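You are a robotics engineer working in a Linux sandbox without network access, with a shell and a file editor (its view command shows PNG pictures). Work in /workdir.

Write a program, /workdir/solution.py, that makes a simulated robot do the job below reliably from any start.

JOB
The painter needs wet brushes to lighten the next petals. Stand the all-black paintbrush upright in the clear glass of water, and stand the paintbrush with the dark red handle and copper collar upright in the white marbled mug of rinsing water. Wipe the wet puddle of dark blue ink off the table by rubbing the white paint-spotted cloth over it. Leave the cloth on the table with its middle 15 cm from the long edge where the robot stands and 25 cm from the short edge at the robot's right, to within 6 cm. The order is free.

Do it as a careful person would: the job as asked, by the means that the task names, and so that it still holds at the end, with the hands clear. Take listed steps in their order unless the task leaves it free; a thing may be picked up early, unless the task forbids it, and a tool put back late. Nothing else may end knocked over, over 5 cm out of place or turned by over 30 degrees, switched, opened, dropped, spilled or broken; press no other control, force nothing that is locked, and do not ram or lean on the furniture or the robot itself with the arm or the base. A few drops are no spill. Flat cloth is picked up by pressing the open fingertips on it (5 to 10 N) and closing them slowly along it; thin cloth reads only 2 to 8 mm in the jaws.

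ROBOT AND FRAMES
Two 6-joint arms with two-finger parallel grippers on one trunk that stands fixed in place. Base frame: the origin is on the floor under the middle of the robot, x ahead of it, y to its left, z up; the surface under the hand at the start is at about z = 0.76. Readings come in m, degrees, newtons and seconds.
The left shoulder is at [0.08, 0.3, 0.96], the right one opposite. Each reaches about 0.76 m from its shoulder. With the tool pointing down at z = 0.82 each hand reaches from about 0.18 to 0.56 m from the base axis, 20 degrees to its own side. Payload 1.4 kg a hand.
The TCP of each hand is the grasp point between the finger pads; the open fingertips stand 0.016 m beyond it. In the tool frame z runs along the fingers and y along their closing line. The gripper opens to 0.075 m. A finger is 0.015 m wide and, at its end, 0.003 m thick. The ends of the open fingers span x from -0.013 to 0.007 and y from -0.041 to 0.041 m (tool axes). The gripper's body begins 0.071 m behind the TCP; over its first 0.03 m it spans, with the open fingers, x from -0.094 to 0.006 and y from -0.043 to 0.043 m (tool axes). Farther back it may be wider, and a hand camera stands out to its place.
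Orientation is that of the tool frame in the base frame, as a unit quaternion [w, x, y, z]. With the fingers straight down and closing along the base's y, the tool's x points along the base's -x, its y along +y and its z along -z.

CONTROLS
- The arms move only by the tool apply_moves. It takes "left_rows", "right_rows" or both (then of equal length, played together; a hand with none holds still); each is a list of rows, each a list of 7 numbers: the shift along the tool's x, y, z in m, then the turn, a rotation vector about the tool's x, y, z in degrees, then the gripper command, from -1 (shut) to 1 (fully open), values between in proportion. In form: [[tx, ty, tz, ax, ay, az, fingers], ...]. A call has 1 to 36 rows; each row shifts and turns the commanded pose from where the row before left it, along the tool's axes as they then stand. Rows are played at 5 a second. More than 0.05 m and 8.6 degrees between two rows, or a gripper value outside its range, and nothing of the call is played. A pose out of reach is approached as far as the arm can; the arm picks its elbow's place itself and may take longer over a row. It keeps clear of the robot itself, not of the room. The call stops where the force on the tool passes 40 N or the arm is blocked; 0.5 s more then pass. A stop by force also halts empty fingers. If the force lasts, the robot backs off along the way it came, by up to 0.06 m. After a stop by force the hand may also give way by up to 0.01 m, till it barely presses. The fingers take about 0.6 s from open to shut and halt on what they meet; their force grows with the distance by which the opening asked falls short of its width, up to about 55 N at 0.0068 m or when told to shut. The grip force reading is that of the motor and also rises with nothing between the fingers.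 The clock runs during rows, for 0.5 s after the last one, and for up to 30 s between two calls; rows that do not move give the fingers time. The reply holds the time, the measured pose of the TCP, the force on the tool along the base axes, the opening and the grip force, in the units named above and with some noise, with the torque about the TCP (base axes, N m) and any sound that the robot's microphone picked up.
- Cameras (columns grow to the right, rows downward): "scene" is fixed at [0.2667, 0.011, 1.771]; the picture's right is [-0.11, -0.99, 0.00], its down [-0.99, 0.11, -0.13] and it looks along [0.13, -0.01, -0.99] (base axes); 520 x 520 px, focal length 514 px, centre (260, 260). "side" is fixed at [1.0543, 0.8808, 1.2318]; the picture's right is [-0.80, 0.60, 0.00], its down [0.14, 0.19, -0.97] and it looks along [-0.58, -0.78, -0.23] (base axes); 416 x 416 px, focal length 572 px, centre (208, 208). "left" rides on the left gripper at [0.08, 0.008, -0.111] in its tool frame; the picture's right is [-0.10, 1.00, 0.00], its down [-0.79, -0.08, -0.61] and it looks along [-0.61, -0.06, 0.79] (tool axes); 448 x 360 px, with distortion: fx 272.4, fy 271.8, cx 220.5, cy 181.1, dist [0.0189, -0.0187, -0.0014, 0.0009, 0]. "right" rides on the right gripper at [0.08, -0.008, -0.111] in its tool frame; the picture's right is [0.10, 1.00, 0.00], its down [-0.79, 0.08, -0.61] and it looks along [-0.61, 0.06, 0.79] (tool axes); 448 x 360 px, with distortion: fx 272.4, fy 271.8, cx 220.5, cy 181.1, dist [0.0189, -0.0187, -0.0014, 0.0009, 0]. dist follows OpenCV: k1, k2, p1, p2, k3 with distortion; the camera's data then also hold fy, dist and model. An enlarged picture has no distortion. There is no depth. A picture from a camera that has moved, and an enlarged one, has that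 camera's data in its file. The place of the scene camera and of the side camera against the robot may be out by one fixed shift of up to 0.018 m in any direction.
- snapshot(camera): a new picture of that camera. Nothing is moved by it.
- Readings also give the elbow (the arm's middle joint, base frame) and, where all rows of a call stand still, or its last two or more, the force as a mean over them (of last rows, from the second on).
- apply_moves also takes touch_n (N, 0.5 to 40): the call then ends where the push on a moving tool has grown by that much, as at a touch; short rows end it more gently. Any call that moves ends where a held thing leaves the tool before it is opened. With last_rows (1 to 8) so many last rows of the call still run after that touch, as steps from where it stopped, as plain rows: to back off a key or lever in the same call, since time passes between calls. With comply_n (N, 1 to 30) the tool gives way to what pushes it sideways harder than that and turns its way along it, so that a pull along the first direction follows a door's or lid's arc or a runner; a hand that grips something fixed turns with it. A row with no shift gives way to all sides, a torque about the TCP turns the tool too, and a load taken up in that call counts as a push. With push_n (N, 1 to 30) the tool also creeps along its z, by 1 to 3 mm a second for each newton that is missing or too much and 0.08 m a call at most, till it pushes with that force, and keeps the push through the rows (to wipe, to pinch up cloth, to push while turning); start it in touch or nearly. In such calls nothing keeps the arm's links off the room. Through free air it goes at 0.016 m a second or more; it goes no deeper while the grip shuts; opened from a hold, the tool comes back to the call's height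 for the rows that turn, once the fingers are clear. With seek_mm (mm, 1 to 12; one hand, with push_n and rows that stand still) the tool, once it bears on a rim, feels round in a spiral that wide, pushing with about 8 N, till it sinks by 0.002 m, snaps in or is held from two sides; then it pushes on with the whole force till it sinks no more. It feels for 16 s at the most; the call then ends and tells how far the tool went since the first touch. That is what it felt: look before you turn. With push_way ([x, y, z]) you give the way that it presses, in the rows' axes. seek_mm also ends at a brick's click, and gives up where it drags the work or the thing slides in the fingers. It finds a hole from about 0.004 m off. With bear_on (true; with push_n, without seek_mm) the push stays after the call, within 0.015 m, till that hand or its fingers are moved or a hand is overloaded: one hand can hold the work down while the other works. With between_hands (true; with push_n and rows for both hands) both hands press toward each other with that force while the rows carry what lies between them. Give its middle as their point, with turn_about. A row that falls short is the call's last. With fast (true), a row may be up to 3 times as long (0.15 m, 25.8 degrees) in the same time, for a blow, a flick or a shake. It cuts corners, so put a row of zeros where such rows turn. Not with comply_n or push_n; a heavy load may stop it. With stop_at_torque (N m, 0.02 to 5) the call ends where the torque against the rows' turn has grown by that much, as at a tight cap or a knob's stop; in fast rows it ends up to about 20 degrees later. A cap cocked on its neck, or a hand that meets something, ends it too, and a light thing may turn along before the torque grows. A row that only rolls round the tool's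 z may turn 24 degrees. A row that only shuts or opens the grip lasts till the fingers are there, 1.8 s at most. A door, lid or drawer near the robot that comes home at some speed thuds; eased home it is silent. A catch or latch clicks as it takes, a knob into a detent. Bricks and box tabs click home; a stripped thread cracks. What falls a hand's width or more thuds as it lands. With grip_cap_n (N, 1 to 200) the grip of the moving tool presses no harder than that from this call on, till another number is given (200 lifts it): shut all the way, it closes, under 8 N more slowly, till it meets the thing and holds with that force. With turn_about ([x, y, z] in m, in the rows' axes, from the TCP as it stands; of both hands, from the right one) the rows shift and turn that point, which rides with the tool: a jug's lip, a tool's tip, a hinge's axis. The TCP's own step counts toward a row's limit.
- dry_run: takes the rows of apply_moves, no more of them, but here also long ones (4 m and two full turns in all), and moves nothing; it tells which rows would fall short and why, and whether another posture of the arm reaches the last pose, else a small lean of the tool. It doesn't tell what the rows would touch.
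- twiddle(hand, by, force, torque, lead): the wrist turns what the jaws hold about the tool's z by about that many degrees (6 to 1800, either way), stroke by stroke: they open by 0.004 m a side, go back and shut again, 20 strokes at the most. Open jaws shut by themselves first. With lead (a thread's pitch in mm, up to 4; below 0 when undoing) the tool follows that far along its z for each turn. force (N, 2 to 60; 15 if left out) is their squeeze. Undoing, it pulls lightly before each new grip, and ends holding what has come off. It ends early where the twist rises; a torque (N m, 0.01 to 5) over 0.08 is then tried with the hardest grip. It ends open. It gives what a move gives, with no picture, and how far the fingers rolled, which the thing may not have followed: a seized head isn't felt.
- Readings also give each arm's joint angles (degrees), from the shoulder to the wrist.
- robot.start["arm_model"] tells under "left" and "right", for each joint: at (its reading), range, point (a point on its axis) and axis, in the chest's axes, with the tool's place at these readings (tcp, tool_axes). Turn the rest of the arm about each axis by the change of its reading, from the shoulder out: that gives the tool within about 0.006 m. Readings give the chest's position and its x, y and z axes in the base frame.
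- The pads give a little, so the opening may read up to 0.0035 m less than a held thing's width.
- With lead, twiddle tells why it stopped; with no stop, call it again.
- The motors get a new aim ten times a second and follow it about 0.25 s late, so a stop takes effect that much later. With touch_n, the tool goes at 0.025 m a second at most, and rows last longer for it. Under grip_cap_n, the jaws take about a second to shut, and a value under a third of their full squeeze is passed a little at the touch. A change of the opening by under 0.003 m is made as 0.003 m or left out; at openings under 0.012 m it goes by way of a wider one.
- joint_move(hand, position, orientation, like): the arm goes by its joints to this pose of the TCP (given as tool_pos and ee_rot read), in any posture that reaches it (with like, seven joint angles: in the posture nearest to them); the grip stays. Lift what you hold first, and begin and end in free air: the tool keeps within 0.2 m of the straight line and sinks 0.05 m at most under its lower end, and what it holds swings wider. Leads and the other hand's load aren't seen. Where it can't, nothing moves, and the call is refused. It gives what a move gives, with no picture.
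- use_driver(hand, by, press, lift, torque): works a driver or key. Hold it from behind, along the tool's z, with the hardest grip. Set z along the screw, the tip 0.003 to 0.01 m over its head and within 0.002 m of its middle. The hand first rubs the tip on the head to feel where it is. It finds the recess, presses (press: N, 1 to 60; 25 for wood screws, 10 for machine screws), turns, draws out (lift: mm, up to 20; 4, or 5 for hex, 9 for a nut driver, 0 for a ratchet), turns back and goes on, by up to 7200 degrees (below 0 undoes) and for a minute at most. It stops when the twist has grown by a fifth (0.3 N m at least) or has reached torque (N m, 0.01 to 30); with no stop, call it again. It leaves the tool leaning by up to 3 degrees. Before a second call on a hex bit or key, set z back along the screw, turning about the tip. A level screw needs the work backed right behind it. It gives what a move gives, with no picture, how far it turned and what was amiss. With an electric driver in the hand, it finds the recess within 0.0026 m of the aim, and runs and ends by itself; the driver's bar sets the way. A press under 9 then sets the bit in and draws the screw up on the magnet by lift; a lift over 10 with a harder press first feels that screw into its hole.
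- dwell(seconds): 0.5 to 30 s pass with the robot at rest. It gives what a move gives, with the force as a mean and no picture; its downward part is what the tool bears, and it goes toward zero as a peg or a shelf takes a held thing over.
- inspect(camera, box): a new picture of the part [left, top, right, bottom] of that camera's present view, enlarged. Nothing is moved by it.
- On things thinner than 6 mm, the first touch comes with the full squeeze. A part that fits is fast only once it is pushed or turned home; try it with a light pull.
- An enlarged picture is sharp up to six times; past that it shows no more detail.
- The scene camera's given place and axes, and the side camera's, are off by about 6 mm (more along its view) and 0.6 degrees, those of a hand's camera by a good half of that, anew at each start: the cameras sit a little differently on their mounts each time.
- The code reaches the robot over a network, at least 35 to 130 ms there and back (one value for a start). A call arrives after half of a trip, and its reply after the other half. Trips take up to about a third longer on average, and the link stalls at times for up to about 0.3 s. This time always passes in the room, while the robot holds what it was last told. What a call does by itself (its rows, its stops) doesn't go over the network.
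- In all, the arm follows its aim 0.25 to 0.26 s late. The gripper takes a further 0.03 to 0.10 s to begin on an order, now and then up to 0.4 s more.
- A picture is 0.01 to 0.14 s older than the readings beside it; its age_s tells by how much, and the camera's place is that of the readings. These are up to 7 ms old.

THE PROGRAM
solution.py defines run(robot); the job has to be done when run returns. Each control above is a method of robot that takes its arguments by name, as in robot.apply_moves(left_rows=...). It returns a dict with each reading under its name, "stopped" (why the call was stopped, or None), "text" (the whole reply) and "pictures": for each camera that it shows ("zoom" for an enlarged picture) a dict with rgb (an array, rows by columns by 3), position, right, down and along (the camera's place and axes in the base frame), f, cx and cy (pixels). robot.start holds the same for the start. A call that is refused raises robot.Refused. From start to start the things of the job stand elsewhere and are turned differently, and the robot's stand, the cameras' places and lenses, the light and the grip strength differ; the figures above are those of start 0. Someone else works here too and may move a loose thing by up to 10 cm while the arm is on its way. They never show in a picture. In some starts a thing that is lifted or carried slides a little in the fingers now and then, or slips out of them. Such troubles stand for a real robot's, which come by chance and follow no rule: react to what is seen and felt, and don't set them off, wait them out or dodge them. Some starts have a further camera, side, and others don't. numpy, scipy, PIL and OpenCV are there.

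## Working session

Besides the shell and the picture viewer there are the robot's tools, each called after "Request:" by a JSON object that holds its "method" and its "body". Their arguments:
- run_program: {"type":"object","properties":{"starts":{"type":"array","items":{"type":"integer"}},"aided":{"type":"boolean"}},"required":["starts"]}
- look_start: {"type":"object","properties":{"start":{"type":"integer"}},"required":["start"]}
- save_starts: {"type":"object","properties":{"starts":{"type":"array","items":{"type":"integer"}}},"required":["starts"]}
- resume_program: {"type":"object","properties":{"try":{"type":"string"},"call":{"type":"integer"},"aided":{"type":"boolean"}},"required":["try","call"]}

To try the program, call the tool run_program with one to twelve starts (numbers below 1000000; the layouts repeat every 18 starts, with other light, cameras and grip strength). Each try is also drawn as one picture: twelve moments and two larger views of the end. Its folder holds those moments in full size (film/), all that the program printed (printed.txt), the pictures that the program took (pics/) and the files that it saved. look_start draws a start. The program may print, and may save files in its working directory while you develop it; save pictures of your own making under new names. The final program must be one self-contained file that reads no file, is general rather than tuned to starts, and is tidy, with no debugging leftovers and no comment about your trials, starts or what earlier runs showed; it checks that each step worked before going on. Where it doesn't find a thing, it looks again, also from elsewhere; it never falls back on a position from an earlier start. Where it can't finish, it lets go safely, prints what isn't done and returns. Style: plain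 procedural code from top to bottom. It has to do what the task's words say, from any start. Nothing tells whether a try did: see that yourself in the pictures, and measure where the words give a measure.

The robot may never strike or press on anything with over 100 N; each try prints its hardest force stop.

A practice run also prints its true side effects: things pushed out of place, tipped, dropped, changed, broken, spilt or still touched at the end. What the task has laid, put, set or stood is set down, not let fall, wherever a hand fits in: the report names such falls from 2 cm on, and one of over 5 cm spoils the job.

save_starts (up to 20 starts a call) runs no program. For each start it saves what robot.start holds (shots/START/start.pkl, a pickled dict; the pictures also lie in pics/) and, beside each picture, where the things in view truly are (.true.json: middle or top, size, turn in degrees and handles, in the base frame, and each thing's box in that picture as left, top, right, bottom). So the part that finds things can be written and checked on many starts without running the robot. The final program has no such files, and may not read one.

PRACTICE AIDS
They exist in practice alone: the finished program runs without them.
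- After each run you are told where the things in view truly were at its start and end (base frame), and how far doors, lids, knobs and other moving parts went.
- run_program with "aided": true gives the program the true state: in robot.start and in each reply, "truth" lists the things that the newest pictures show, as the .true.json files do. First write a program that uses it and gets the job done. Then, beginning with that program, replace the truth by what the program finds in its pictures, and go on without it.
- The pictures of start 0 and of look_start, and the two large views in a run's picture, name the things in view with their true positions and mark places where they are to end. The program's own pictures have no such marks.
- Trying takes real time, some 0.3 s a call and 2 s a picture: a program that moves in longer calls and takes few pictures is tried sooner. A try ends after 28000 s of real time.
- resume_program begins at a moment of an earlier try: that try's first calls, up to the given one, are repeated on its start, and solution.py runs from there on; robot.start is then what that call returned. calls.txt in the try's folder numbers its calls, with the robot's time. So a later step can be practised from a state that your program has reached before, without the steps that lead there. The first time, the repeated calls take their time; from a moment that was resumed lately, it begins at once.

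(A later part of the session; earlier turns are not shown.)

```bash
cd /workdir && cat devlib.py && cat kin.py && cat exp4.py && cat test_see.py && cat tools_truth.py geo.py mont.py
```

```text
import numpy as np, cv2, pickle
from scipy.spatial.transform import Rotation as Rot
np.set_printoptions(precision=4,suppress=True,linewidth=200)
SH={'left':np.array([0.06,0.3,0.96]),'right':np.array([0.06,-0.3,0.96])}
SG={'left':1,'right':-1}
L1,L2,L3,LT,OX=0.264,0.2522,0.0738,0.1665,0.0440
LO=np.array([-148,-88,16,-88,2,-118.]); HI=np.array([173,118,175,88,178,118.])
Q0=np.array([0,0,13.75,-13.75,90,0])
def ik(hand,P,R):
    x,z=R[...,0],R[...,2]
    W=P-LT*z-OX*x-SH[hand]
    az=np.arctan2(W[...,1],W[...,0]); r=np.hypot(W[...,0],W[...,1])-0.02
    e=np.stack([np.cos(az),np.sin(az),0*az],-1); n=np.stack([-np.sin(az),np.cos(az),0*az],-1)
    ze=(z*e).sum(-1); zn=(z*n).sum(-1)
    ph=np.arctan2(-z[...,2],ze)
    a=r-L3*np.cos(ph); b=W[...,2]+L3*np.sin(ph)
    D=np.hypot(a,b)
    bend=np.arccos(np.clip((D*D-L1*L1-L2*L2)/(2*L1*L2),-1,1))
    up=np.arctan2(b,a)+np.arctan2(L2*np.sin(bend),L1+L2*np.cos(bend))
    a5=e*np.sin(ph)[...,None]; a5[...,2]+=np.cos(ph)
    y0=np.cross(z,-a5)
    roll=np.arctan2((x*y0).sum(-1),(x*-a5).sum(-1))
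    s=SG[hand]
    q=np.degrees(np.stack([-s*az,np.pi/2-up,bend,ph+up-bend,s*np.arcsin(np.clip(zn,-1,1)),-s*roll],-1))+Q0
    q[...,3]=(q[...,3]+180)%360-180
    return q
def fk(hand,q):
    s=SG[hand]; t=np.radians(q-Q0)
    az=-s*t[...,0]; up=np.pi/2-t[...,1]; fo=up-t[...,2]; ph=t[...,3]-fo; yw=s*t[...,4]; roll=-s*t[...,5]
    e=np.stack([np.cos(az),np.sin(az),0*az],-1); n=np.stack([-np.sin(az),np.cos(az),0*az],-1); Z=np.array([0,0,1.])
    c=lambda v:np.cos(v)[...,None]; si=lambda v:np.sin(v)[...,None]
    u=e*c(ph)-Z*si(ph); x0=-(e*si(ph)+Z*c(ph))
    z=u*c(yw)+n*si(yw); x=x0*c(roll)+np.cross(z,x0)*si(roll)
    W=SH[hand]+0.02*e+L1*(e*c(up)+Z*si(up))+L2*(e*c(fo)+Z*si(fo))+L3*u
    return W+LT*z+OX*x,np.stack([x,np.cross(z,x),z],-1)
S={}
def meas(hand):
    r=S['r']; w,x,y,z=r[hand+'_ee_rot']
    return np.array(r[hand+'_tool_pos']),Rot.from_quat([x,y,z,w]).as_matrix()
def init(robot):
    S['robot']=robot; S['r']=robot.start; S['cmd']={h:meas(h) for h in SH}; S['g']={h:1.0 for h in SH}; S['n']=0
def log(tag,hand):
    r=S['r']; P,R=meas(hand); Pc,Rc=S['cmd'][hand]
    S.get("quiet") or print(f"{tag}: t={r['clock']} P={P} err(mm)={np.round((P-Pc)*1000,1)} rot={np.round(Rot.from_matrix(R@Rc.T).as_rotvec(degrees=True),1)} F={r[hand+'_ft_force']} w={r[hand+'_grip_width']} gf={r[hand+'_finger_force']} q={r[hand+'_joint angles']} stop={r['stopped']}", [ (k,v) for k,v in r.items() if not k.startswith(('left','right','chest','clock','text','truth','pictures','stopped'))])
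def play(hand,poses,grip=None,step=0.03,turn=7.5,tag='',still=0,**kw):
    P,R=S['cmd'][hand]; rows=[]; ends=[]
    if grip is not None: S['g'][hand]=grip
    g=S['g'][hand]
    for P1,R1 in poses:
        rv=Rot.from_matrix(R.T@R1).as_rotvec()
        n=max(1,int(np.ceil(max(np.linalg.norm(P1-P)/step,np.degrees(np.linalg.norm(rv))/turn)-1e-6)))
        dP=(P1-P)/n; dR=Rot.from_rotvec(rv/n).as_matrix()
        for k in range(n):
            rows.append([float(v) for v in (*(R.T@dP),*np.degrees(rv/n),g)]); P=P+dP; R=R@dR; ends.append((P,R))
    for k in range(still): rows.append([0,0,0,0,0,0,g]); ends.append((P,R))
    for k in range(0,len(rows),36):
        r=S['robot'].apply_moves(**{hand+'_rows':rows[k:k+36]},**kw); S['r']=r
        S['cmd'][hand]=ends[min(k+36,len(rows))-1]
        if r['stopped']:
            log(tag,hand); S['cmd'][hand]=meas(hand); return r
    log(tag,hand)
    return r
def jpath(hand,P,R,**kw):
    q0=ik(hand,*S['cmd'][hand]); q1=ik(hand,P,R)
    qs=q0+(q1-q0)*np.linspace(0,1,200)[:,None]; Ps,Rs=fk(hand,qs)
    d=np.linalg.norm(np.diff(Ps,axis=0),axis=1).max()*199/0.035; a=Rot.from_matrix(Rs[1:]@Rs[:-1].transpose(0,2,1)).magnitude().max()*199/np.radians(7.5)
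    n=int(max(d,a))+1
    Ps,Rs=fk(hand,q0+(q1-q0)*np.linspace(0,1,n+1)[1:,None])
    return play(hand,list(zip(Ps,Rs)),step=0.05,turn=8.5,**kw)
def proj(p,P):
    d=np.asarray(P)-p['position']; w=d@p['along']
    return np.stack([p['cx']+p['f']*(d@p['right'])/w, p['cy']+p.get('fy',p['f'])*(d@p['down'])/w],-1)
def zoom(cam,P,half):
    p=S['robot'].start['pictures'][cam]; c=proj(p,P); h=half*p['f']/np.linalg.norm(P-p['position']); n=p['rgb'].shape[0]
    c=np.clip(c,h,n-h)
    r=S['robot'].inspect(camera=cam,box=[int(c[0]-h),int(c[1]-h),int(c[0]+h),int(c[1]+h)]); S['truth']=r.get('truth'); return r['pictures']['zoom']
def snap(cam):
    r=S['robot'].snapshot(camera=cam); S['truth']=r.get('truth'); return r['pictures'][cam]
def tr(name,lst=None):
    for t in (lst or S['truth']):
        if t['name']==name: return t
def graspR(d,a,dl=0):
    d=Rot.from_euler('z',dl,degrees=True).apply(d)
    dn=np.array([0,0,-1.]); a=np.radians(a)
    z=dn*np.cos(a)+d*np.sin(a); x=(d*np.cos(a)-dn*np.sin(a))
    return np.stack([x,np.cross(z,x),z],1)
UP=np.array([0,0,1.])
def sync(hand,P,R):
    q=ik(hand,P,R); r=S['robot'].joint_move(hand=hand,position=list(map(float,P)),orientation=[float(v) for v in np.roll(Rot.from_matrix(R).as_quat(),1)],like=[float(v) for v in np.insert(q,2,0)])
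    S['r']=r; S['cmd'][hand]=(P,R); log('sync',hand)
def settle(hand,P,R,n=2,tag='settle'):
    for k in range(n):
        e=P-meas(hand)[0]
        if np.linalg.norm(e)<0.0015: break
        play(hand,[(S['cmd'][hand][0]+e,R)],tag=tag,still=1)
import numpy as np, pickle
from scipy.spatial.transform import Rotation as Rot
def fk(model,q,chest=np.array([0,0,0.96])):
    R=np.eye(3); t=np.zeros(3)
    pts=[]
    for j in range(7):
        p=np.array(model['point'][j]); a=np.array(model['axis'][j])
        pts.append(R@p+t+chest)
        if np.linalg.norm(a)<0.5: continue
        Rj=Rot.from_rotvec(a/np.linalg.norm(a)*np.radians(q[j]-model['at'][j])).as_matrix()
        t=R@(p-Rj@p)+t; R=R@Rj
    return R@np.array(model['tcp'])+t+chest, R@np.array(model['tool_axes']).T, pts
SH={'left':np.array([0.06,0.3,0.96]),'right':np.array([0.06,-0.3,0.96])}
SG={'left':1,'right':-1}
L1,L2,L3,LT,OX=0.264,0.2522,0.0738,0.1665,0.0440
LO=np.array([-148,-88,16,-88,2,-118.]); HI=np.array([173,118,175,88,178,118.])
def ik(hand,P,R):
    """P (n,3), R (n,3,3) -> q (n,6), reach margin"""
    x,z=R[...,0],R[...,2]
    W=P-LT*z-OX*x-SH[hand]
    az=np.arctan2(W[...,1],W[...,0]); r=np.hypot(W[...,0],W[...,1])-0.02
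    e=np.stack([np.cos(az),np.sin(az),0*az],-1); n=np.stack([-np.sin(az),np.cos(az),0*az],-1)
    ze=(z*e).sum(-1); zn=(z*n).sum(-1)
    ph=np.arctan2(-z[...,2],ze)  # pitch below horizontal
    a=r-L3*np.cos(ph); b=W[...,2]+L3*np.sin(ph)
    D=np.hypot(a,b)
    bend=np.arccos(np.clip((D*D-L1*L1-L2*L2)/(2*L1*L2),-1,1))
    up=np.arctan2(b,a)+np.arctan2(L2*np.sin(bend),L1+L2*np.cos(bend))
    a5=e*np.sin(ph)[...,None]; a5[...,2]+=np.cos(ph)
    y0=np.cross(z,-a5)
    roll=np.arctan2((x*y0).sum(-1),(x*-a5).sum(-1))
    s=SG[hand]
    q=np.degrees(np.stack([-s*az,np.pi/2-up,bend,ph+up-bend,s*np.arcsin(np.clip(zn,-1,1)),-s*roll],-1))+np.array([0,0,13.75,-13.75,90,0])
    q[...,3]=(q[...,3]+180)%360-180
    return q,L1+L2-D
if __name__=='__main__':
    s=pickle.load(open('shots/0/start.pkl','rb'))
    rng=np.random.default_rng(0)
    for h in('left','right'):
        m=s['arm_model'][h]
        for k in range(5):
            q=rng.uniform([-60,0,0,30,-60,20,-110],[60,70,0,140,60,160,110])
            P,R,_=fk(m,q)
            u,_,v=np.linalg.svd(R);R=u@v
            print(np.round(ik(h,P,R)[0]-q[[0,1,3,4,5,6]],2))
def run(robot):
    init(robot); S['quiet']=True; T=robot.start['truth']; h='right'
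    var={513.5:0,541.5:1}.get(robot.start['pictures']['scene']['f'],2)
    for b,c,L,a,zb,lean in(('dark red round brush','marbled mug',0.177,12,0.768,15),('black round brush','water glass',0.21,12,0.775,18)):
        snap('scene'); T=S['truth']+T
        t=tr(b,T); end=np.array(t['centre'])-[t['size'][2]/2,0,0]
        G=end+[0.05,0,0]
        for dl in range(0,-30,-1):
            R=graspR(np.array([1.,0,0]),a,dl); P=G-R@np.array([-0.003,0,0.0125])
            if ik(h,P,R)[5]>-113: break
        print('dl',dl)
        play(h,[(S['cmd'][h][0]+0.05*UP,S['cmd'][h][1])],tag='up')
        jpath(h,P-0.1*R[:,2],R,grip=0.0,tag='above')
        play(h,[(P-0.025*R[:,2],R)],tag='near')
        play(h,[],still=14,push_n=3,tag='push')
        pass
        play(h,[],grip=-1,still=8,tag='close',grip_cap_n=6)
        pass
        play(h,[],grip=-1,still=3,tag='firm',grip_cap_n=30)
        play(h,[(S['cmd'][h][0]+0.10*UP,R)],tag='lift')
        pass
        sync(h,P+0.14*UP,R)
        cc=np.array(tr(c,T)['centre'])
        if 'mug' in c: y=np.radians(tr(c,T)['yaw']); cc[:2]-=0.016*np.array([np.cos(y),np.sin(y)])
        az=np.arctan2(*(cc-SH[h])[1::-1])
        lean=(5,9,14)[var]
        Ri=Rot.from_euler('z',az).as_matrix()@Rot.from_euler('x',lean,degrees=True).as_matrix()@Rot.from_euler('y',a,degrees=True).as_matrix()@np.array([[0,0,-1],[0,1,0],[1,0,0]]).T
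        dt=np.array([np.cos(np.radians(a)),0,np.sin(np.radians(a))])
        tipt=R.T@(G-P)+(L-0.05)*dt
        def tip():
            snap('scene'); u=tr(b); y,k=np.radians([u['yaw'],u['tilt']]); d=np.array([np.sin(k)*np.cos(y),np.sin(k)*np.sin(y),np.cos(k)])
            p=np.array(u['centre'])+d*(L-t['size'][2]/2); print('TIP',b[:5],np.round((p-[cc[0],cc[1],0.76])*1000),'lean',180-u['tilt'],u['yaw'],'at rim',np.round((p+d*(0.853-p[2])/d[2]-cc)[:2]*1000), 'Fz',S['r'][h+'_ft_force'][2]); return p,d
        Pi=np.array([cc[0],cc[1],0.885])-Ri@tipt
        jpath(h,Pi+0.05*UP,Ri,tag='over')
        play(h,[(Pi,Ri)],tag='hover')
        p,d=tip()
        play(h,[(S['cmd'][h][0]+np.array([cc[0],cc[1],0.80])-p,Ri)],tag='insert',step=0.012)
        p,d=tip()
        w=-d*[1,1,0]; w/=np.linalg.norm(w); rho=(0.029 if 'mug' in c else 0.0325)-0.087*np.hypot(*d[:2])/-d[2]
        goal=np.array([cc[0],cc[1],0.78])+rho*w
        for k in range(2):
            play(h,[(S['cmd'][h][0]+goal-p,Ri)],tag='side',step=0.008); p,d=tip()
        for k in range(8):
            play(h,[(S['cmd'][h][0]-0.004*UP,Ri)],tag='down'); p0=p; p,d=tip()
            if p[2]<0.766 or (k>2 and p0[2]-p[2]<0.0012): break
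        for g in(-0.55,-0.3,0): play(h,[],grip=g,still=1,tag='open')
        print('open'); tip()
        play(h,[(S['cmd'][h][0]-0.06*Ri[:,2],Ri),(S['cmd'][h][0]-0.1*Ri[:,2]+0.12*UP,Ri)],tag='back')
        tip(); robot.dwell(seconds=20); tip()
    b='dark red round brush'; print('TIP',tr(b))
import pickle,os,sys,time
exec(open('src/a_head.py').read()+open('src/b_see.py').read())
from tools_truth import truth
np.set_printoptions(precision=3,suppress=True,linewidth=200)
ids=sorted(int(d) for d in os.listdir('shots'))
what=sys.argv[1]
rows=[]
for i in ids:
    p=pickle.load(open(f'shots/{i}/start.pkl','rb'))['pictures']['scene']; T={**truth(i%18),**truth(i)}
    mug=np.array(T['marbled mug']['centre']); mug-=0.016*heading(T['marbled mug']['yaw'])
    m,ms=find_cup(p,'mug'); off=(m-mug)[:2]
    cl=np.array(T['blotting cloth']['centre'])
    mm=lambda v:np.round(np.asarray(v)[:2]*1000).astype(int)
    if what=='cups':
        g,gs=find_cup(p,'glass'); e=(g-T['water glass']['centre'])[:2]-off
        rows.append([ms,gs,np.linalg.norm(off),np.linalg.norm(e)])
        if ms<0.7 or gs<0.55 or np.linalg.norm(off)>0.03 or np.linalg.norm(e)>0.006: print(i,mm(off),round(ms,2),mm(e),round(gs,2))
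    if what=='brush':
        L=dark_lines(p,6); R=[read_brush(p,*l) for l in L]; ok=0
        for r in R:
            if r is None: continue
            t=T['black round brush' if r[0]=='black' else 'dark red round brush']; e=(r[1]-t['centre']+[t['size'][2]/2,0,0])[:2]-off
            if np.linalg.norm(e)<0.012 and r[2][0]>0.99: ok+=1
            else: print(i,'wrong',r,mm(e))
        if ok!=2: print(i,'found',ok,[mm(l[0]) for l in L])
        rows.append([len(L),ok])
    if what=='rest':
        pu=find_puddle(p); c=find_cloth(p)
        ep=np.full(2,9.) if pu is None else (pu.mean(0)-cl)[:2]-off-[-0.005,0.187]
        ec=np.full(2,9.) if c is None else (c-cl)[:2]-off
        e1=find_edge(p,cl,np.array([-1.,0,0])); e2=find_edge(p,cl,np.array([0,-1.,0]))
        d1=9 if e1 is None else e1[0][0]-off[0]-(cl[0]-0.133); d2=9 if e2 is None else e2[0][1]-off[1]-(cl[1]-0.228)
        rows.append([*ep,*ec,d1,d2,0 if pu is None else len(pu)])
        if np.abs(ep).max()>0.01 or np.abs(ec).max()>0.012 or abs(d1)>0.012 or abs(d2)>0.012: print(i,'puddle',mm(ep),'cloth',mm(ec),'edges',mm([d1,d2]))
rows=np.array(rows); print(rows.min(0),np.median(rows,0),rows.max(0))
import pickle,json,sys,glob,numpy as np
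def truth(i):
    T={}
    for f in sorted(glob.glob(f'shots/{i}/pics/*.true.json')):
        for t in json.load(open(f))['things']:
            T.setdefault(t['name'],t)
    return T
if __name__=='__main__':
  for i in range(18):
    T=truth(i)
    s=pickle.load(open(f'shots/{i}/start.pkl','rb'))
    print(i,list(s['pictures']), s['pictures']['scene']['position'], s['pictures']['scene']['f'], s['left_tool_pos'])
    for n,t in T.items():
        if 'pan' in n: continue
        print('    ',n,t.get('centre',t.get('top')),t.get('size'),t.get('yaw'),t.get('tilt'), t.get('corners',''))
import json,cv2,numpy as np
from devlib import proj
def load(f):
    p={k:(np.array(v) if isinstance(v,list) else v) for k,v in json.load(open(f[:-4]+'.json')).items()}; p['rgb']=cv2.imread(f)[...,::-1].copy(); return p
def back(p,u,v,z):
    d=p['along']+p['right']*(u-p['cx'])/p['f']+p['down']*(v-p['cy'])/p['f']; return p['position']+d*(z-p['position'][2])/d[2]
if __name__=='__main__':
    p=load('runs/002_start0/pics/001_zoom.png')
    print('mug outer',np.linalg.norm(back(p,145,237,.855)-back(p,385,237,.855))/2,'inner',np.linalg.norm(back(p,152,237,.855)-back(p,378,237,.855))/2)
    print('far rim inner',back(p,265,125,.855),'near',back(p,265,348,.855),[ (z,back(p,268,151,z)[0].round(4)) for z in(.82,.825,.83,.835,.84)])
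    p=load('runs/002_start0/pics/002_zoom.png')
    print('glass',np.linalg.norm(back(p,171,180,.852)-back(p,418,180,.852))/2,back(p,295,180,.852))
    p=load('runs/002_start0/pics/003_zoom.png')
    for n,a,b in(('red',(250,94),(278,380)),('black',(153,165),(180,467))): print(n,back(p,*a,.764),back(p,*b,.764))
    print('collar',back(p,252,119,.764),back(p,257,169,.764))
    # platform front edge from two cameras
    import pickle
    for i,uv in((0,(260,382)),(16,(260,392)),(11,(260,412)),(9,(260,418))):
        q=pickle.load(open(f'shots/{i}/start.pkl','rb'))['pictures']['scene']; print(i,q['position'][0],[back(q,*uv,z)[0].round(3) for z in(.84,.87,.9)])
    for i,uv in((6,(300,205)),(17,(130,222)),(13,(345,330))):
        q=pickle.load(open(f'shots/{i}/start.pkl','rb'))['pictures']['scene']; print(i,q['position'][0],[back(q,*uv,z)[0].round(3) for z in(.84,.87,.9)])
import sys,cv2,numpy as np
out=sys.argv[1]; cols=int(sys.argv[2]); W=int(sys.argv[3]); files=sys.argv[4:]
tiles=[]
for f in files:
    i=cv2.imread(f); s=W/max(i.shape[:2]); i=cv2.resize(i,None,fx=s,fy=s,interpolation=cv2.INTER_AREA)[:W,:W]
    t=np.zeros((W,W,3),np.uint8); t[:i.shape[0],:i.shape[1]]=i
    cv2.putText(t,f.split('/')[-1][:-4],(3,W-6),0,0.45,(0,255,255),1); tiles.append(t)
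while len(tiles)%cols: tiles.append(np.zeros((W,W,3),np.uint8))
cv2.imwrite(out,np.vstack([np.hstack(tiles[k:k+cols]) for k in range(0,len(tiles),cols)]))
```

View /workdir/start0/pics/000_scene.png

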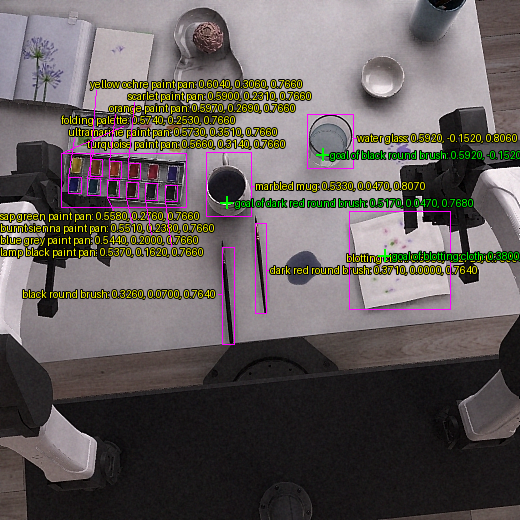

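```bash
cd /workdir && ls runs runs/*/ | head -150; cat exp3.py | head -80; cat feas.py | head -60
```

```text
runs:
002_start0
003_start1
004_start1
005_start0
005_start1
006_start0
006_start1
006_start3

runs/002_start0/:
calls.txt
film
film.png
pics
printed.txt
solution.py

runs/003_start1/:
calls.txt
film
film.png
pics
printed.txt
solution.py

runs/004_start1/:
calls.txt
film
film.png
pics
printed.txt
solution.py

runs/005_start0/:
calls.txt
film
film.png
pics
printed.txt
solution.py

runs/005_start1/:
calls.txt
film
film.png
pics
printed.txt
solution.py

runs/006_start0/:
calls.txt
film
film.png
pics
printed.txt
solution.py

runs/006_start1/:
calls.txt
film
film.png
pics
printed.txt
solution.py

runs/006_start3/:
calls.txt
film
film.png
pics
printed.txt
solution.py
def run(robot):
    init(robot); T=robot.start['truth']; h='right'
    var=int(robot.start['pictures']['scene']['f']*10)%2
    for b,c,L,a,zb,lean in(('dark red round brush','marbled mug',0.177,12,0.768,15),('black round brush','water glass',0.21,12,0.775,18)):
        snap('scene'); T=S['truth']+T
        t=tr(b,T); end=np.array(t['centre'])-[t['size'][2]/2,0,0]
        G=end+[0.05,0,0]
        for dl in range(0,-30,-1):
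            R=graspR(np.array([1.,0,0]),a,dl); P=G-R@np.array([-0.003,0,0.0125])
            if ik(h,P,R)[5]>-113: break
        print('dl',dl)
        play(h,[(S['cmd'][h][0]+0.05*UP,S['cmd'][h][1])],tag='up')
        jpath(h,P-0.1*R[:,2],R,grip=0.0,tag='above')
        play(h,[(P-0.025*R[:,2],R)],tag='near')
        snap(h)
        play(h,[],still=14,push_n=3,tag='push')
        snap(h); print(tr(b))
        play(h,[],grip=-1,still=8,tag='close',grip_cap_n=6)
        snap(h); print(tr(b))
        play(h,[],grip=-1,still=3,tag='firm',grip_cap_n=30)
        play(h,[(S['cmd'][h][0]+0.10*UP,R)],tag='lift')
        snap(h); print(tr(b))
        sync(h,P+0.14*UP,R)
        cc=np.array(tr(c,T)['centre'])
        if 'mug' in c: y=np.radians(tr(c,T)['yaw']); cc[:2]-=0.016*np.array([np.cos(y),np.sin(y)])
        az=np.arctan2(*(cc-SH[h])[1::-1])
        Ri=Rot.from_euler('z',az).as_matrix()@Rot.from_euler('x' if var else 'y',lean,degrees=True).as_matrix()@Rot.from_euler('y',a,degrees=True).as_matrix()@np.array([[0,0,-1],[0,1,0],[1,0,0]]).T
        dt=np.array([np.cos(np.radians(a)),0,np.sin(np.radians(a))])
        tipt=R.T@(G-P)+(L-0.05)*dt; ct=R.T@(G-P)+(t['size'][2]/2-0.05)*dt
        Pi=np.array([cc[0],cc[1],0.885])-Ri@tipt
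        print('var',var,'q',ik(h,Pi,Ri),'axis',Ri@dt)
        jpath(h,Pi+0.05*UP,Ri,tag='over')
        play(h,[(Pi,Ri)],tag='hover')
        zoom('scene',cc+0.08*UP,0.15); print(tr(b)); Pm,Rm=meas(h); off=np.array(tr(b)['centre'])-(Pm+Rm@ct); print('off',off)
        Pe=Pi-off+(zb+0.002-0.885)*UP
        settle(h,Pi-off,Ri)
        play(h,[(S['cmd'][h][0]+(zb+0.012-0.885)*UP,Ri)],tag='insert',step=0.012)
        settle(h,Pe,Ri)
        zoom('scene',cc+0.05*UP,0.12); print(tr(b)); print(tr('brush tuft'))
        for g in(-0.55,-0.3,0,0.5): play(h,[],grip=g,still=1,tag='open')
        zoom('scene',cc+0.05*UP,0.12); print(tr(b))
        play(h,[(S['cmd'][h][0]-0.06*Ri[:,2],Ri),(S['cmd'][h][0]-0.1*Ri[:,2]+0.12*UP,Ri)],tag='back')
        robot.dwell(seconds=10)
        zoom('scene',cc+0.05*UP,0.12); print('FINAL',cc,tr(b))
import numpy as np, itertools
from kin import *
from tools_truth import truth
def margin(hand,P,R):
    q,reach=ik(hand,P,R)
    m=np.minimum(q-LO,HI-q); m[...,2]=np.minimum(HI[2]-q[...,2],reach*1000)
    return m.min(-1),q
def graspR(d,sense,a,dl=0):
    # d: toward tuft. sense=+1: tuft along +x tool
    d=Rot.from_euler('z',dl,degrees=True).apply(d)
    dn=np.array([0,0,-1.]); a=np.radians(a)
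    z=dn*np.cos(a)+d*np.sin(a); x=sense*(d*np.cos(a)-dn*np.sin(a))
    return np.stack([x,np.cross(z,x),z],1)
for i in range(18):
    T=truth(i); print('layout',i)
    for b,c,L in(('black round brush','water glass',0.21),('dark red round brush','marbled mug',0.177)):
        cb=np.array(T[b]['centre']); end=cb-[T[b]['size'][2]/2,0,0]; tip=end+[L,0,0]
        cc=np.array(T[c]['centre'])
        if 'mug' in c: y=np.radians(T[c]['yaw']); cc[:2]-=0.016*np.array([np.cos(y),np.sin(y)])
        s=L-0.045
        for hand in('left','right'):
            for sense in(-1,1):
                best=[]
                for a in(0,20):
                    gm=[margin(hand,tip-[s,0,0],graspR(np.array([1.,0,0]),sense,a,dl))[0] for dl in(-15,0,15)]
                    Rg=graspR(np.array([1.,0,0]),sense,a); dt=Rg.T@np.array([1.,0,0])
                    res=[]
                    for lean in(0,15,25):
                        ps,la=np.meshgrid(np.arange(0,360,5.),np.arange(0,360,15.)); ps=ps.ravel(); la=np.radians(la.ravel())
                        R0=Rot.from_euler('y',90,degrees=True).as_matrix()@Rg
                        R=(Rot.from_rotvec(np.radians(lean)*np.stack([np.cos(la),np.sin(la),0*la],1))*Rot.from_euler('z',ps,degrees=True)).as_matrix()@R0
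                        D=R@dt; mm=np.full(len(ps),1e9)
                        for k in(-0.025,0.0,0.08):
                            P=np.array([cc[0],cc[1],0.855])+D*(k-s)
                            mm=np.minimum(mm,margin(hand,P,R)[0])
                        res.append(int(mm.max()))
                    best.append(f'a{a}: grasp {np.round(gm).astype(int)} ins {res}')
                if max(gm)>-5: print('  ',b[:5],np.round(cc[:2],2),hand,sense,' | '.join(best))
```

```bash
cd /workdir && ls runs/005_start0/pics runs/004_start1/pics | grep -v json | tr '\n' ' '; cat runs/005_start0/printed.txt | cut -c1-260 | head -50; python3 mont.py tmp/m.png 4 400 $(ls runs/005_start0/pics/*.png | head -16)
```

```text
runs/004_start1/pics: 000_left.png 000_right.png 000_scene.png 000_side.png 002_right.png 004_right.png 005_zoom.png 008_right.png 009_zoom.png 011_right.png 012_zoom.png 014_right.png 015_zoom.png 019_right.png 020_zoom.png 021_zoom.png 024_right.png 025_zoom.png 026_zoom.png 033_zoom.png 034_zoom.png  runs/005_start0/pics: 000_left.png 000_right.png 000_scene.png 000_side.png 001_scene.png 006_right.png 008_right.png 011_right.png 014_right.png 019_zoom.png 026_zoom.png 032_zoom.png 036_zoom.png 037_scene.png 042_right.png 044_right.png 047_right.png 050_right.png 055_zoom.png 061_zoom.png 066_zoom.png 071_zoom.png dl -10
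up: t=1.0 P=[ 0.394  -0.2993  0.9288] err(mm)=[-2.7  0.3 -5.4] rot=[-0.   0.7  0.1] F=[0.0, -0.1, -2.8] w=0.075 gf=0.1 q=[0.3, 24.9, 0.0, 86.0, 69.9, 90.3, -0.3] stop=None []
above: t=6.2 P=[0.312  0.0045 0.874 ] err(mm)=[-0.4  0.9 -0.7] rot=[ 0.2  0.2 -0.4] F=[3.0, 6.0, -0.2] w=0.0379 gf=0.1 q=[61.0, 23.9, 0.0, 103.1, 49.1, 101.0, -109.0] stop=None []
near: t=7.3 P=[0.3265 0.0049 0.8068] err(mm)=[-1.2  4.1  5.5] rot=[ 0.8 -0.4 -0.1] F=[-0.2, 0.6, 3.0] w=0.0379 gf=0.1 q=[59.1, 31.9, 0.0, 108.6, 34.4, 101.0, -111.2] stop=None []
push: t=10.7 P=[0.3333 0.003  0.7779] err(mm)=[  5.6   2.2 -23.4] rot=[ 0.6 -0.3 -0.2] F=[-2.1, -0.5, 4.2] w=0.0379 gf=0.2 q=[58.1, 36.2, 0.0, 109.4, 29.2, 101.1, -112.2] stop=None []
{'name': 'dark red round brush', 'centre': [0.371, 0.0, 0.764], 'size': [0.008, 0.008, 0.177], 'yaw': -90.0, 'tilt': 89, 'foot_top_z': [0.759, 0.768]}
close: t=15.1 P=[0.3347 0.0011 0.7775] err(mm)=[  7.    0.3 -23.8] rot=[ 0.2 -0.8 -0.1] F=[-2.3, -0.7, 3.4] w=0.005 gf=8.8 q=[58.0, 36.4, 0.0, 109.4, 29.1, 101.7, -112.3] stop=None []
{'name': 'dark red round brush', 'centre': [0.375, -0.012, 0.764], 'size': [0.008, 0.008, 0.177], 'yaw': -103.0, 'tilt': 89, 'foot_top_z': [0.757, 0.771]}
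firm: t=16.3 P=[0.3362 0.0028 0.7774] err(mm)=[  8.5   2.  -23.9] rot=[ 0.6 -1.2 -0.1] F=[-1.2, -1.2, 2.8] w=0.0048 gf=26.9 q=[58.1, 36.5, 0.0, 109.4, 28.5, 101.9, -112.3] stop=None []
lift: t=17.6 P=[ 0.332  -0.0038  0.8611] err(mm)=[  4.3  -4.6 -40.2] rot=[-1.1  0.  -0. ] F=[-0.3, -0.8, -2.4] w=0.0048 gf=27.2 q=[58.0, 26.2, 0.0, 103.1, 47.1, 101.7, -112.4] stop=None []
{'name': 'dark red round brush', 'centre': [0.372, -0.018, 0.847], 'size': [0.008, 0.008, 0.177], 'yaw': -104.0, 'tilt': 89, 'foot_top_z': [0.841, 0.852]}
sync: t=18.6 P=[ 0.3328 -0.0014  0.9121] err(mm)=[-0.  -1.3 -4.8] rot=[-0.8 -0.1 -0. ] F=[-0.6, -1.7, -2.4] w=0.0048 gf=27.4 q=[58.0, 22.6, 0.0, 96.0, 57.5, 101.7, -112.4] stop=None []
var 1 q [ 29.8608  20.361  109.2689 -27.8512  79.6759  13.1793] axis [-0.1567  0.206  -0.9659]
over: t=24.1 P=[0.5279 0.0151 1.0494] err(mm)=[ 1.3  1.4 -7.9] rot=[-0.9  0.9 -0.2] F=[3.4, 2.3, 0.3] w=0.0048 gf=26.3 q=[30.1, 17.5, 0.0, 101.7, -16.2, 80.1, 13.0] stop=None []
hover: t=25.1 P=[0.5264 0.0146 1.0141] err(mm)=[-0.2  0.9  6.8] rot=[-0.1 -0.4 -0.2] F=[0.4, 0.4, 2.7] w=0.0048 gf=27.6 q=[30.1, 19.7, 0.0, 108.7, -26.9, 80.2, 13.0] stop=None []
{'name': 'dark red round brush', 'centre': [0.523, 0.034, 0.976], 'size': [0.008, 0.008, 0.177], 'yaw': 116.0, 'tilt': 162, 'foot_top_z': [0.89, 1.062]}
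off [-0.008   0.0039 -0.0012]
settle: t=26.1 P=[0.5325 0.0096 1.0027] err(mm)=[-2.3  0.7  0.9] rot=[-0.3  0.3 -0.2] F=[-1.5, -1.6, 1.3] w=0.0048 gf=26.4 q=[29.1, 21.3, 0.0, 108.7, -27.7, 79.1, 12.9] stop=None []
settle: t=27.0 P=[0.5349 0.0096 1.0075] err(mm)=[-2.   0.5 -0.2] rot=[-0.1  0.  -0.2] F=[-5.1, -2.3, -1.7] w=0.0048 gf=27.8 q=[28.9, 21.3, 0.0, 107.8, -27.2, 78.9, 12.9] stop=None []
insert: t=29.4 P=[0.5363 0.01   0.9084] err(mm)=[-0.6  0.9  5.7] rot=[ 0.  -0.2 -0.3] F=[1.3, 0.6, 2.1] w=0.0048 gf=26.5 q=[28.9, 34.2, 0.0, 115.2, -47.8, 78.9, 12.9] stop=None []
settle: t=30.3 P=[0.5365 0.0095 0.8952] err(mm)=[1.3 0.6 7.3] rot=[ 0.2 -0.5 -0.2] F=[-0.6, 0.3, 2.2] w=0.0048 gf=27.3 q=[28.8, 36.5, 0.0, 115.7, -51.0, 78.9, 12.9] stop=None []
settle: t=31.2 P=[0.5345 0.0097 0.8935] err(mm)=[1.2 0.4 7.2] rot=[ 0.2 -0.5 -0.2] F=[0.5, 1.3, 1.5] w=0.0048 gf=26.6 q=[28.9, 36.5, 0.0, 116.2, -51.4, 78.9, 13.0] stop=None []
{'name': 'dark red round brush', 'centre': [0.533, 0.028, 0.856], 'size': [0.008, 0.008, 0.177], 'yaw': 116.0, 'tilt': 162, 'foot_top_z': [0.77, 0.941]}
{'name': 'brush tuft', 'centre': [0.426, 0.07, 0.764], 'moves': 'turns', 'axis': [-0.01, 0.0, -1.0], 'pivot': [0.42, 0.07, 0.764], 'now': -0.0, 'shut_open': [0.0, 75.0]}
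open: t=32.2 P=[0.5343 0.0096 0.8938] err(mm)=[1.  0.3 7.5] rot=[ 0.3 -0.6 -0.2] F=[0.5, 0.4, 2.2] w=0.0167 gf=0.1 q=[28.9, 36.5, 0.0, 116.3, -51.7, 78.9, 13.0] stop=None []
open: t=33.2 P=[0.5341 0.0099 0.8938] err(mm)=[0.8 0.6 7.5] rot=[ 0.3 -0.6 -0.1] F=[0.6, 0.1, 1.0] w=0.0267 gf=0.0 q=[29.0, 36.5, 0.0, 116.3, -51.7, 79.0, 13.0] stop=None []
open: t=34.1 P=[0.5342 0.0098 0.8937] err(mm)=[0.9 0.5 7.4] rot=[ 0.3 -0.6 -0.2] F=[-0.2, -0.5, 1.9] w=0.0377 gf=0.1 q=[28.9, 36.6, 0.0, 116.3, -51.7, 79.0, 13.0] stop=None []
open: t=35.1 P=[0.534  0.01   0.8936] err(mm)=[0.7 0.7 7.3] rot=[ 0.3 -0.6 -0.2] F=[0.5, -0.2, 1.1] w=0.0567 gf=0.1 q=[29.0, 36.6, 0.0, 116.3, -51.7, 79.0, 13.0] stop=None []
{'name': 'dark red round brush', 'centre': [0.535, 0.026, 0.853], 'size': [0.008, 0.008, 0.177], 'yaw': 107.0, 'tilt': 147, 'foot_top_z': [0.775, 0.93]}
back: t=37.1 P=[ 0.4581 -0.0525  1.0219] err(mm)=[-0.6  1.7 -4.4] rot=[-0.2  0.6 -0.4] F=[-0.5, -0.1, -2.2] w=0.0567 gf=0.1 q=[25.8, 0.2, 0.0, 129.3, -27.0, 76.1, 12.5] stop=None []
FINAL [0.517  0.0476 0.807 ] {'name': 'dark red round brush', 'centre': [0.535, 0.026, 0.853], 'size': [0.008, 0.008, 0.177], 'yaw': 107.0, 'tilt': 147, 'foot_top_z': [0.776, 0.93]}
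dl 0
up: t=48.7 P=[ 0.4579 -0.0528  1.0703] err(mm)=[-0.8  1.4 -6. ] rot=[-0.2  0.8 -0.2] F=[-0.6, 0.3, -3.9] w=0.0567 gf=0.1 q=[25.8, -3.7, 0.0, 121.2, -14.8, 76.0, 12.5] stop=None []
above: t=54.4 P=[0.2605 0.068  0.876 ] err(mm)=[-1.  -2.   1.3] rot=[ 0.4  0.2 -0.8] F=[-1.8, -5.8, 0.3] w=0.0377 gf=0.1 q=[71.5, 28.6, 0.0, 95.7, 51.6, 101.1, -108.2] stop=None []
near: t=55.6 P=[0.2762 0.0729 0.8061] err(mm)=[-0.9  2.9  4.8] rot=[ 0.8 -0.1 -0.4] F=[-0.7, 1.4, 2.2] w=0.0377 gf=0.1 q=[69.6, 36.9, 0.0, 100.1, 38.1, 101.1, -110.4] stop=None []
push: t=59.0 P=[0.2818 0.0725 0.7788] err(mm)=[  4.7   2.5 -22.5] rot=[ 0.8 -0.2 -0.4] F=[-2.2, -2.3, 5.3] w=0.0377 gf=0.1 q=[68.8, 40.6, 0.0, 100.9, 33.3, 101.1, -111.2] stop=None []
{'name': 'black round brush', 'centre': [0.326, 0.07, 0.764], 'size': [0.009, 0.009, 0.188], 'yaw': -90.0, 'tilt': 90, 'foot_top_z': [0.76, 0.769]}
close: t=63.2 P=[0.2851 0.0729 0.7781] err(mm)=[  8.    2.9 -23.2] rot=[ 0.7 -0.9 -0.2] F=[-1.9, -2.3, 4.9] w=0.0083 gf=9.2 q=[68.6, 40.9, 0.0, 100.8, 33.0, 101.6, -111.7] stop=None []
{'name': 'black round brush', 'centre': [0.33, 0.067, 0.765], 'size': [0.009, 0.009, 0.188], 'yaw': -94.0, 'tilt': 90, 'foot_top_z': [0.76, 0.77]}
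firm: t=64.4 P=[0.2852 0.0728 0.7782] err(mm)=[  8.1   2.8 -23.1] rot=[ 0.7 -0.9 -0.2] F=[-0.1, -2.6, 3.9] w=0.0078 gf=25.8 q=[68.6, 40.9, 0.0, 100.8, 33.0, 101.7, -111.7] stop=None []
lift: t=65.7 P=[0.2832 0.0672 0.8595] err(mm)=[  6.1  -2.8 -41.8] rot=[-1.1 -0.1 -0.1] F=[0.0, 1.4, -2.4] w=0.0078 gf=26.2 q=[68.5, 32.1, 0.0, 94.1, 50.3, 101.6, -111.8] stop=None []
{'name': 'black round brush', 'centre': [0.327, 0.061, 0.845], 'size': [0.009, 0.009, 0.188], 'yaw': -94.0, 'tilt': 90, 'foot_top_z': [0.84, 0.85]}
sync: t=66.6 P=[0.2831 0.0679 0.9107] err(mm)=[ 0.8 -2.1 -6.2] rot=[-0.7  0.1 -0.1] F=[-0.2, -2.3, -2.9] w=0.0078 gf=25.8 q=[68.5, 28.6, 0.0, 87.5, 60.1, 101.4, -111.9] stop=None []
var 1 q [  4.7791  14.2025 110.4964 -22.9282  75.7677  15.4426] axis [-0.0828  0.2977 -0.9511]
over: t=72.9 P=[ 0.5928 -0.202   1.0801] err(mm)=[-0.   1.  -6.7] rot=[-0.7  0.8 -0.1] F=[2.3, 0.5, -0.2] w=0.0078 gf=25.5 q=[5.1, 11.7, 0.0, 102.4, -11.3, 76.2, 14.9] stop=None []
hover: t=73.9 P=[ 0.5912 -0.2013  1.0427] err(mm)=[-1.6  1.7  5.9] rot=[-0.4 -0.5 -0. ] F=[2.1, 0.2, 3.0] w=0.0078 gf=25.7 q=[5.1, 13.4, 0.0, 110.5, -22.5, 76.2, 15.1] stop=None []
{'name': 'black round brush', 'centre': [0.595, -0.182, 1.003], 'size': [0.009, 0.009, 0.188], 'yaw': 110.0, 'tilt': 159, 'foot_top_z': [0.914, 1.093]}
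off [-0.0053  0.0031  0.0019]
settle: t=74.9 P=[ 0.5963 -0.2071  1.0284] err(mm)=[-3.5  0.7 -0.7] rot=[-0.3  0.3 -0.1] F=[-3.2, 0.0, 1.4] w=0.0078 gf=25.8 q=[4.3, 15.5, 0.0, 110.5, -23.7, 75.5, 15.1] stop=None []
settle: t=75.8 P=[ 0.5983 -0.2069  1.0334] err(mm)=[-3.4 -0.1 -2.3] rot=[-0.4 -0.1 -0.2] F=[-3.8, 0.2, -1.1] w=0.0078 gf=25.9 q=[4.2, 15.5, 0.0, 109.6, -23.3, 75.5, 15.1] stop=None []
```

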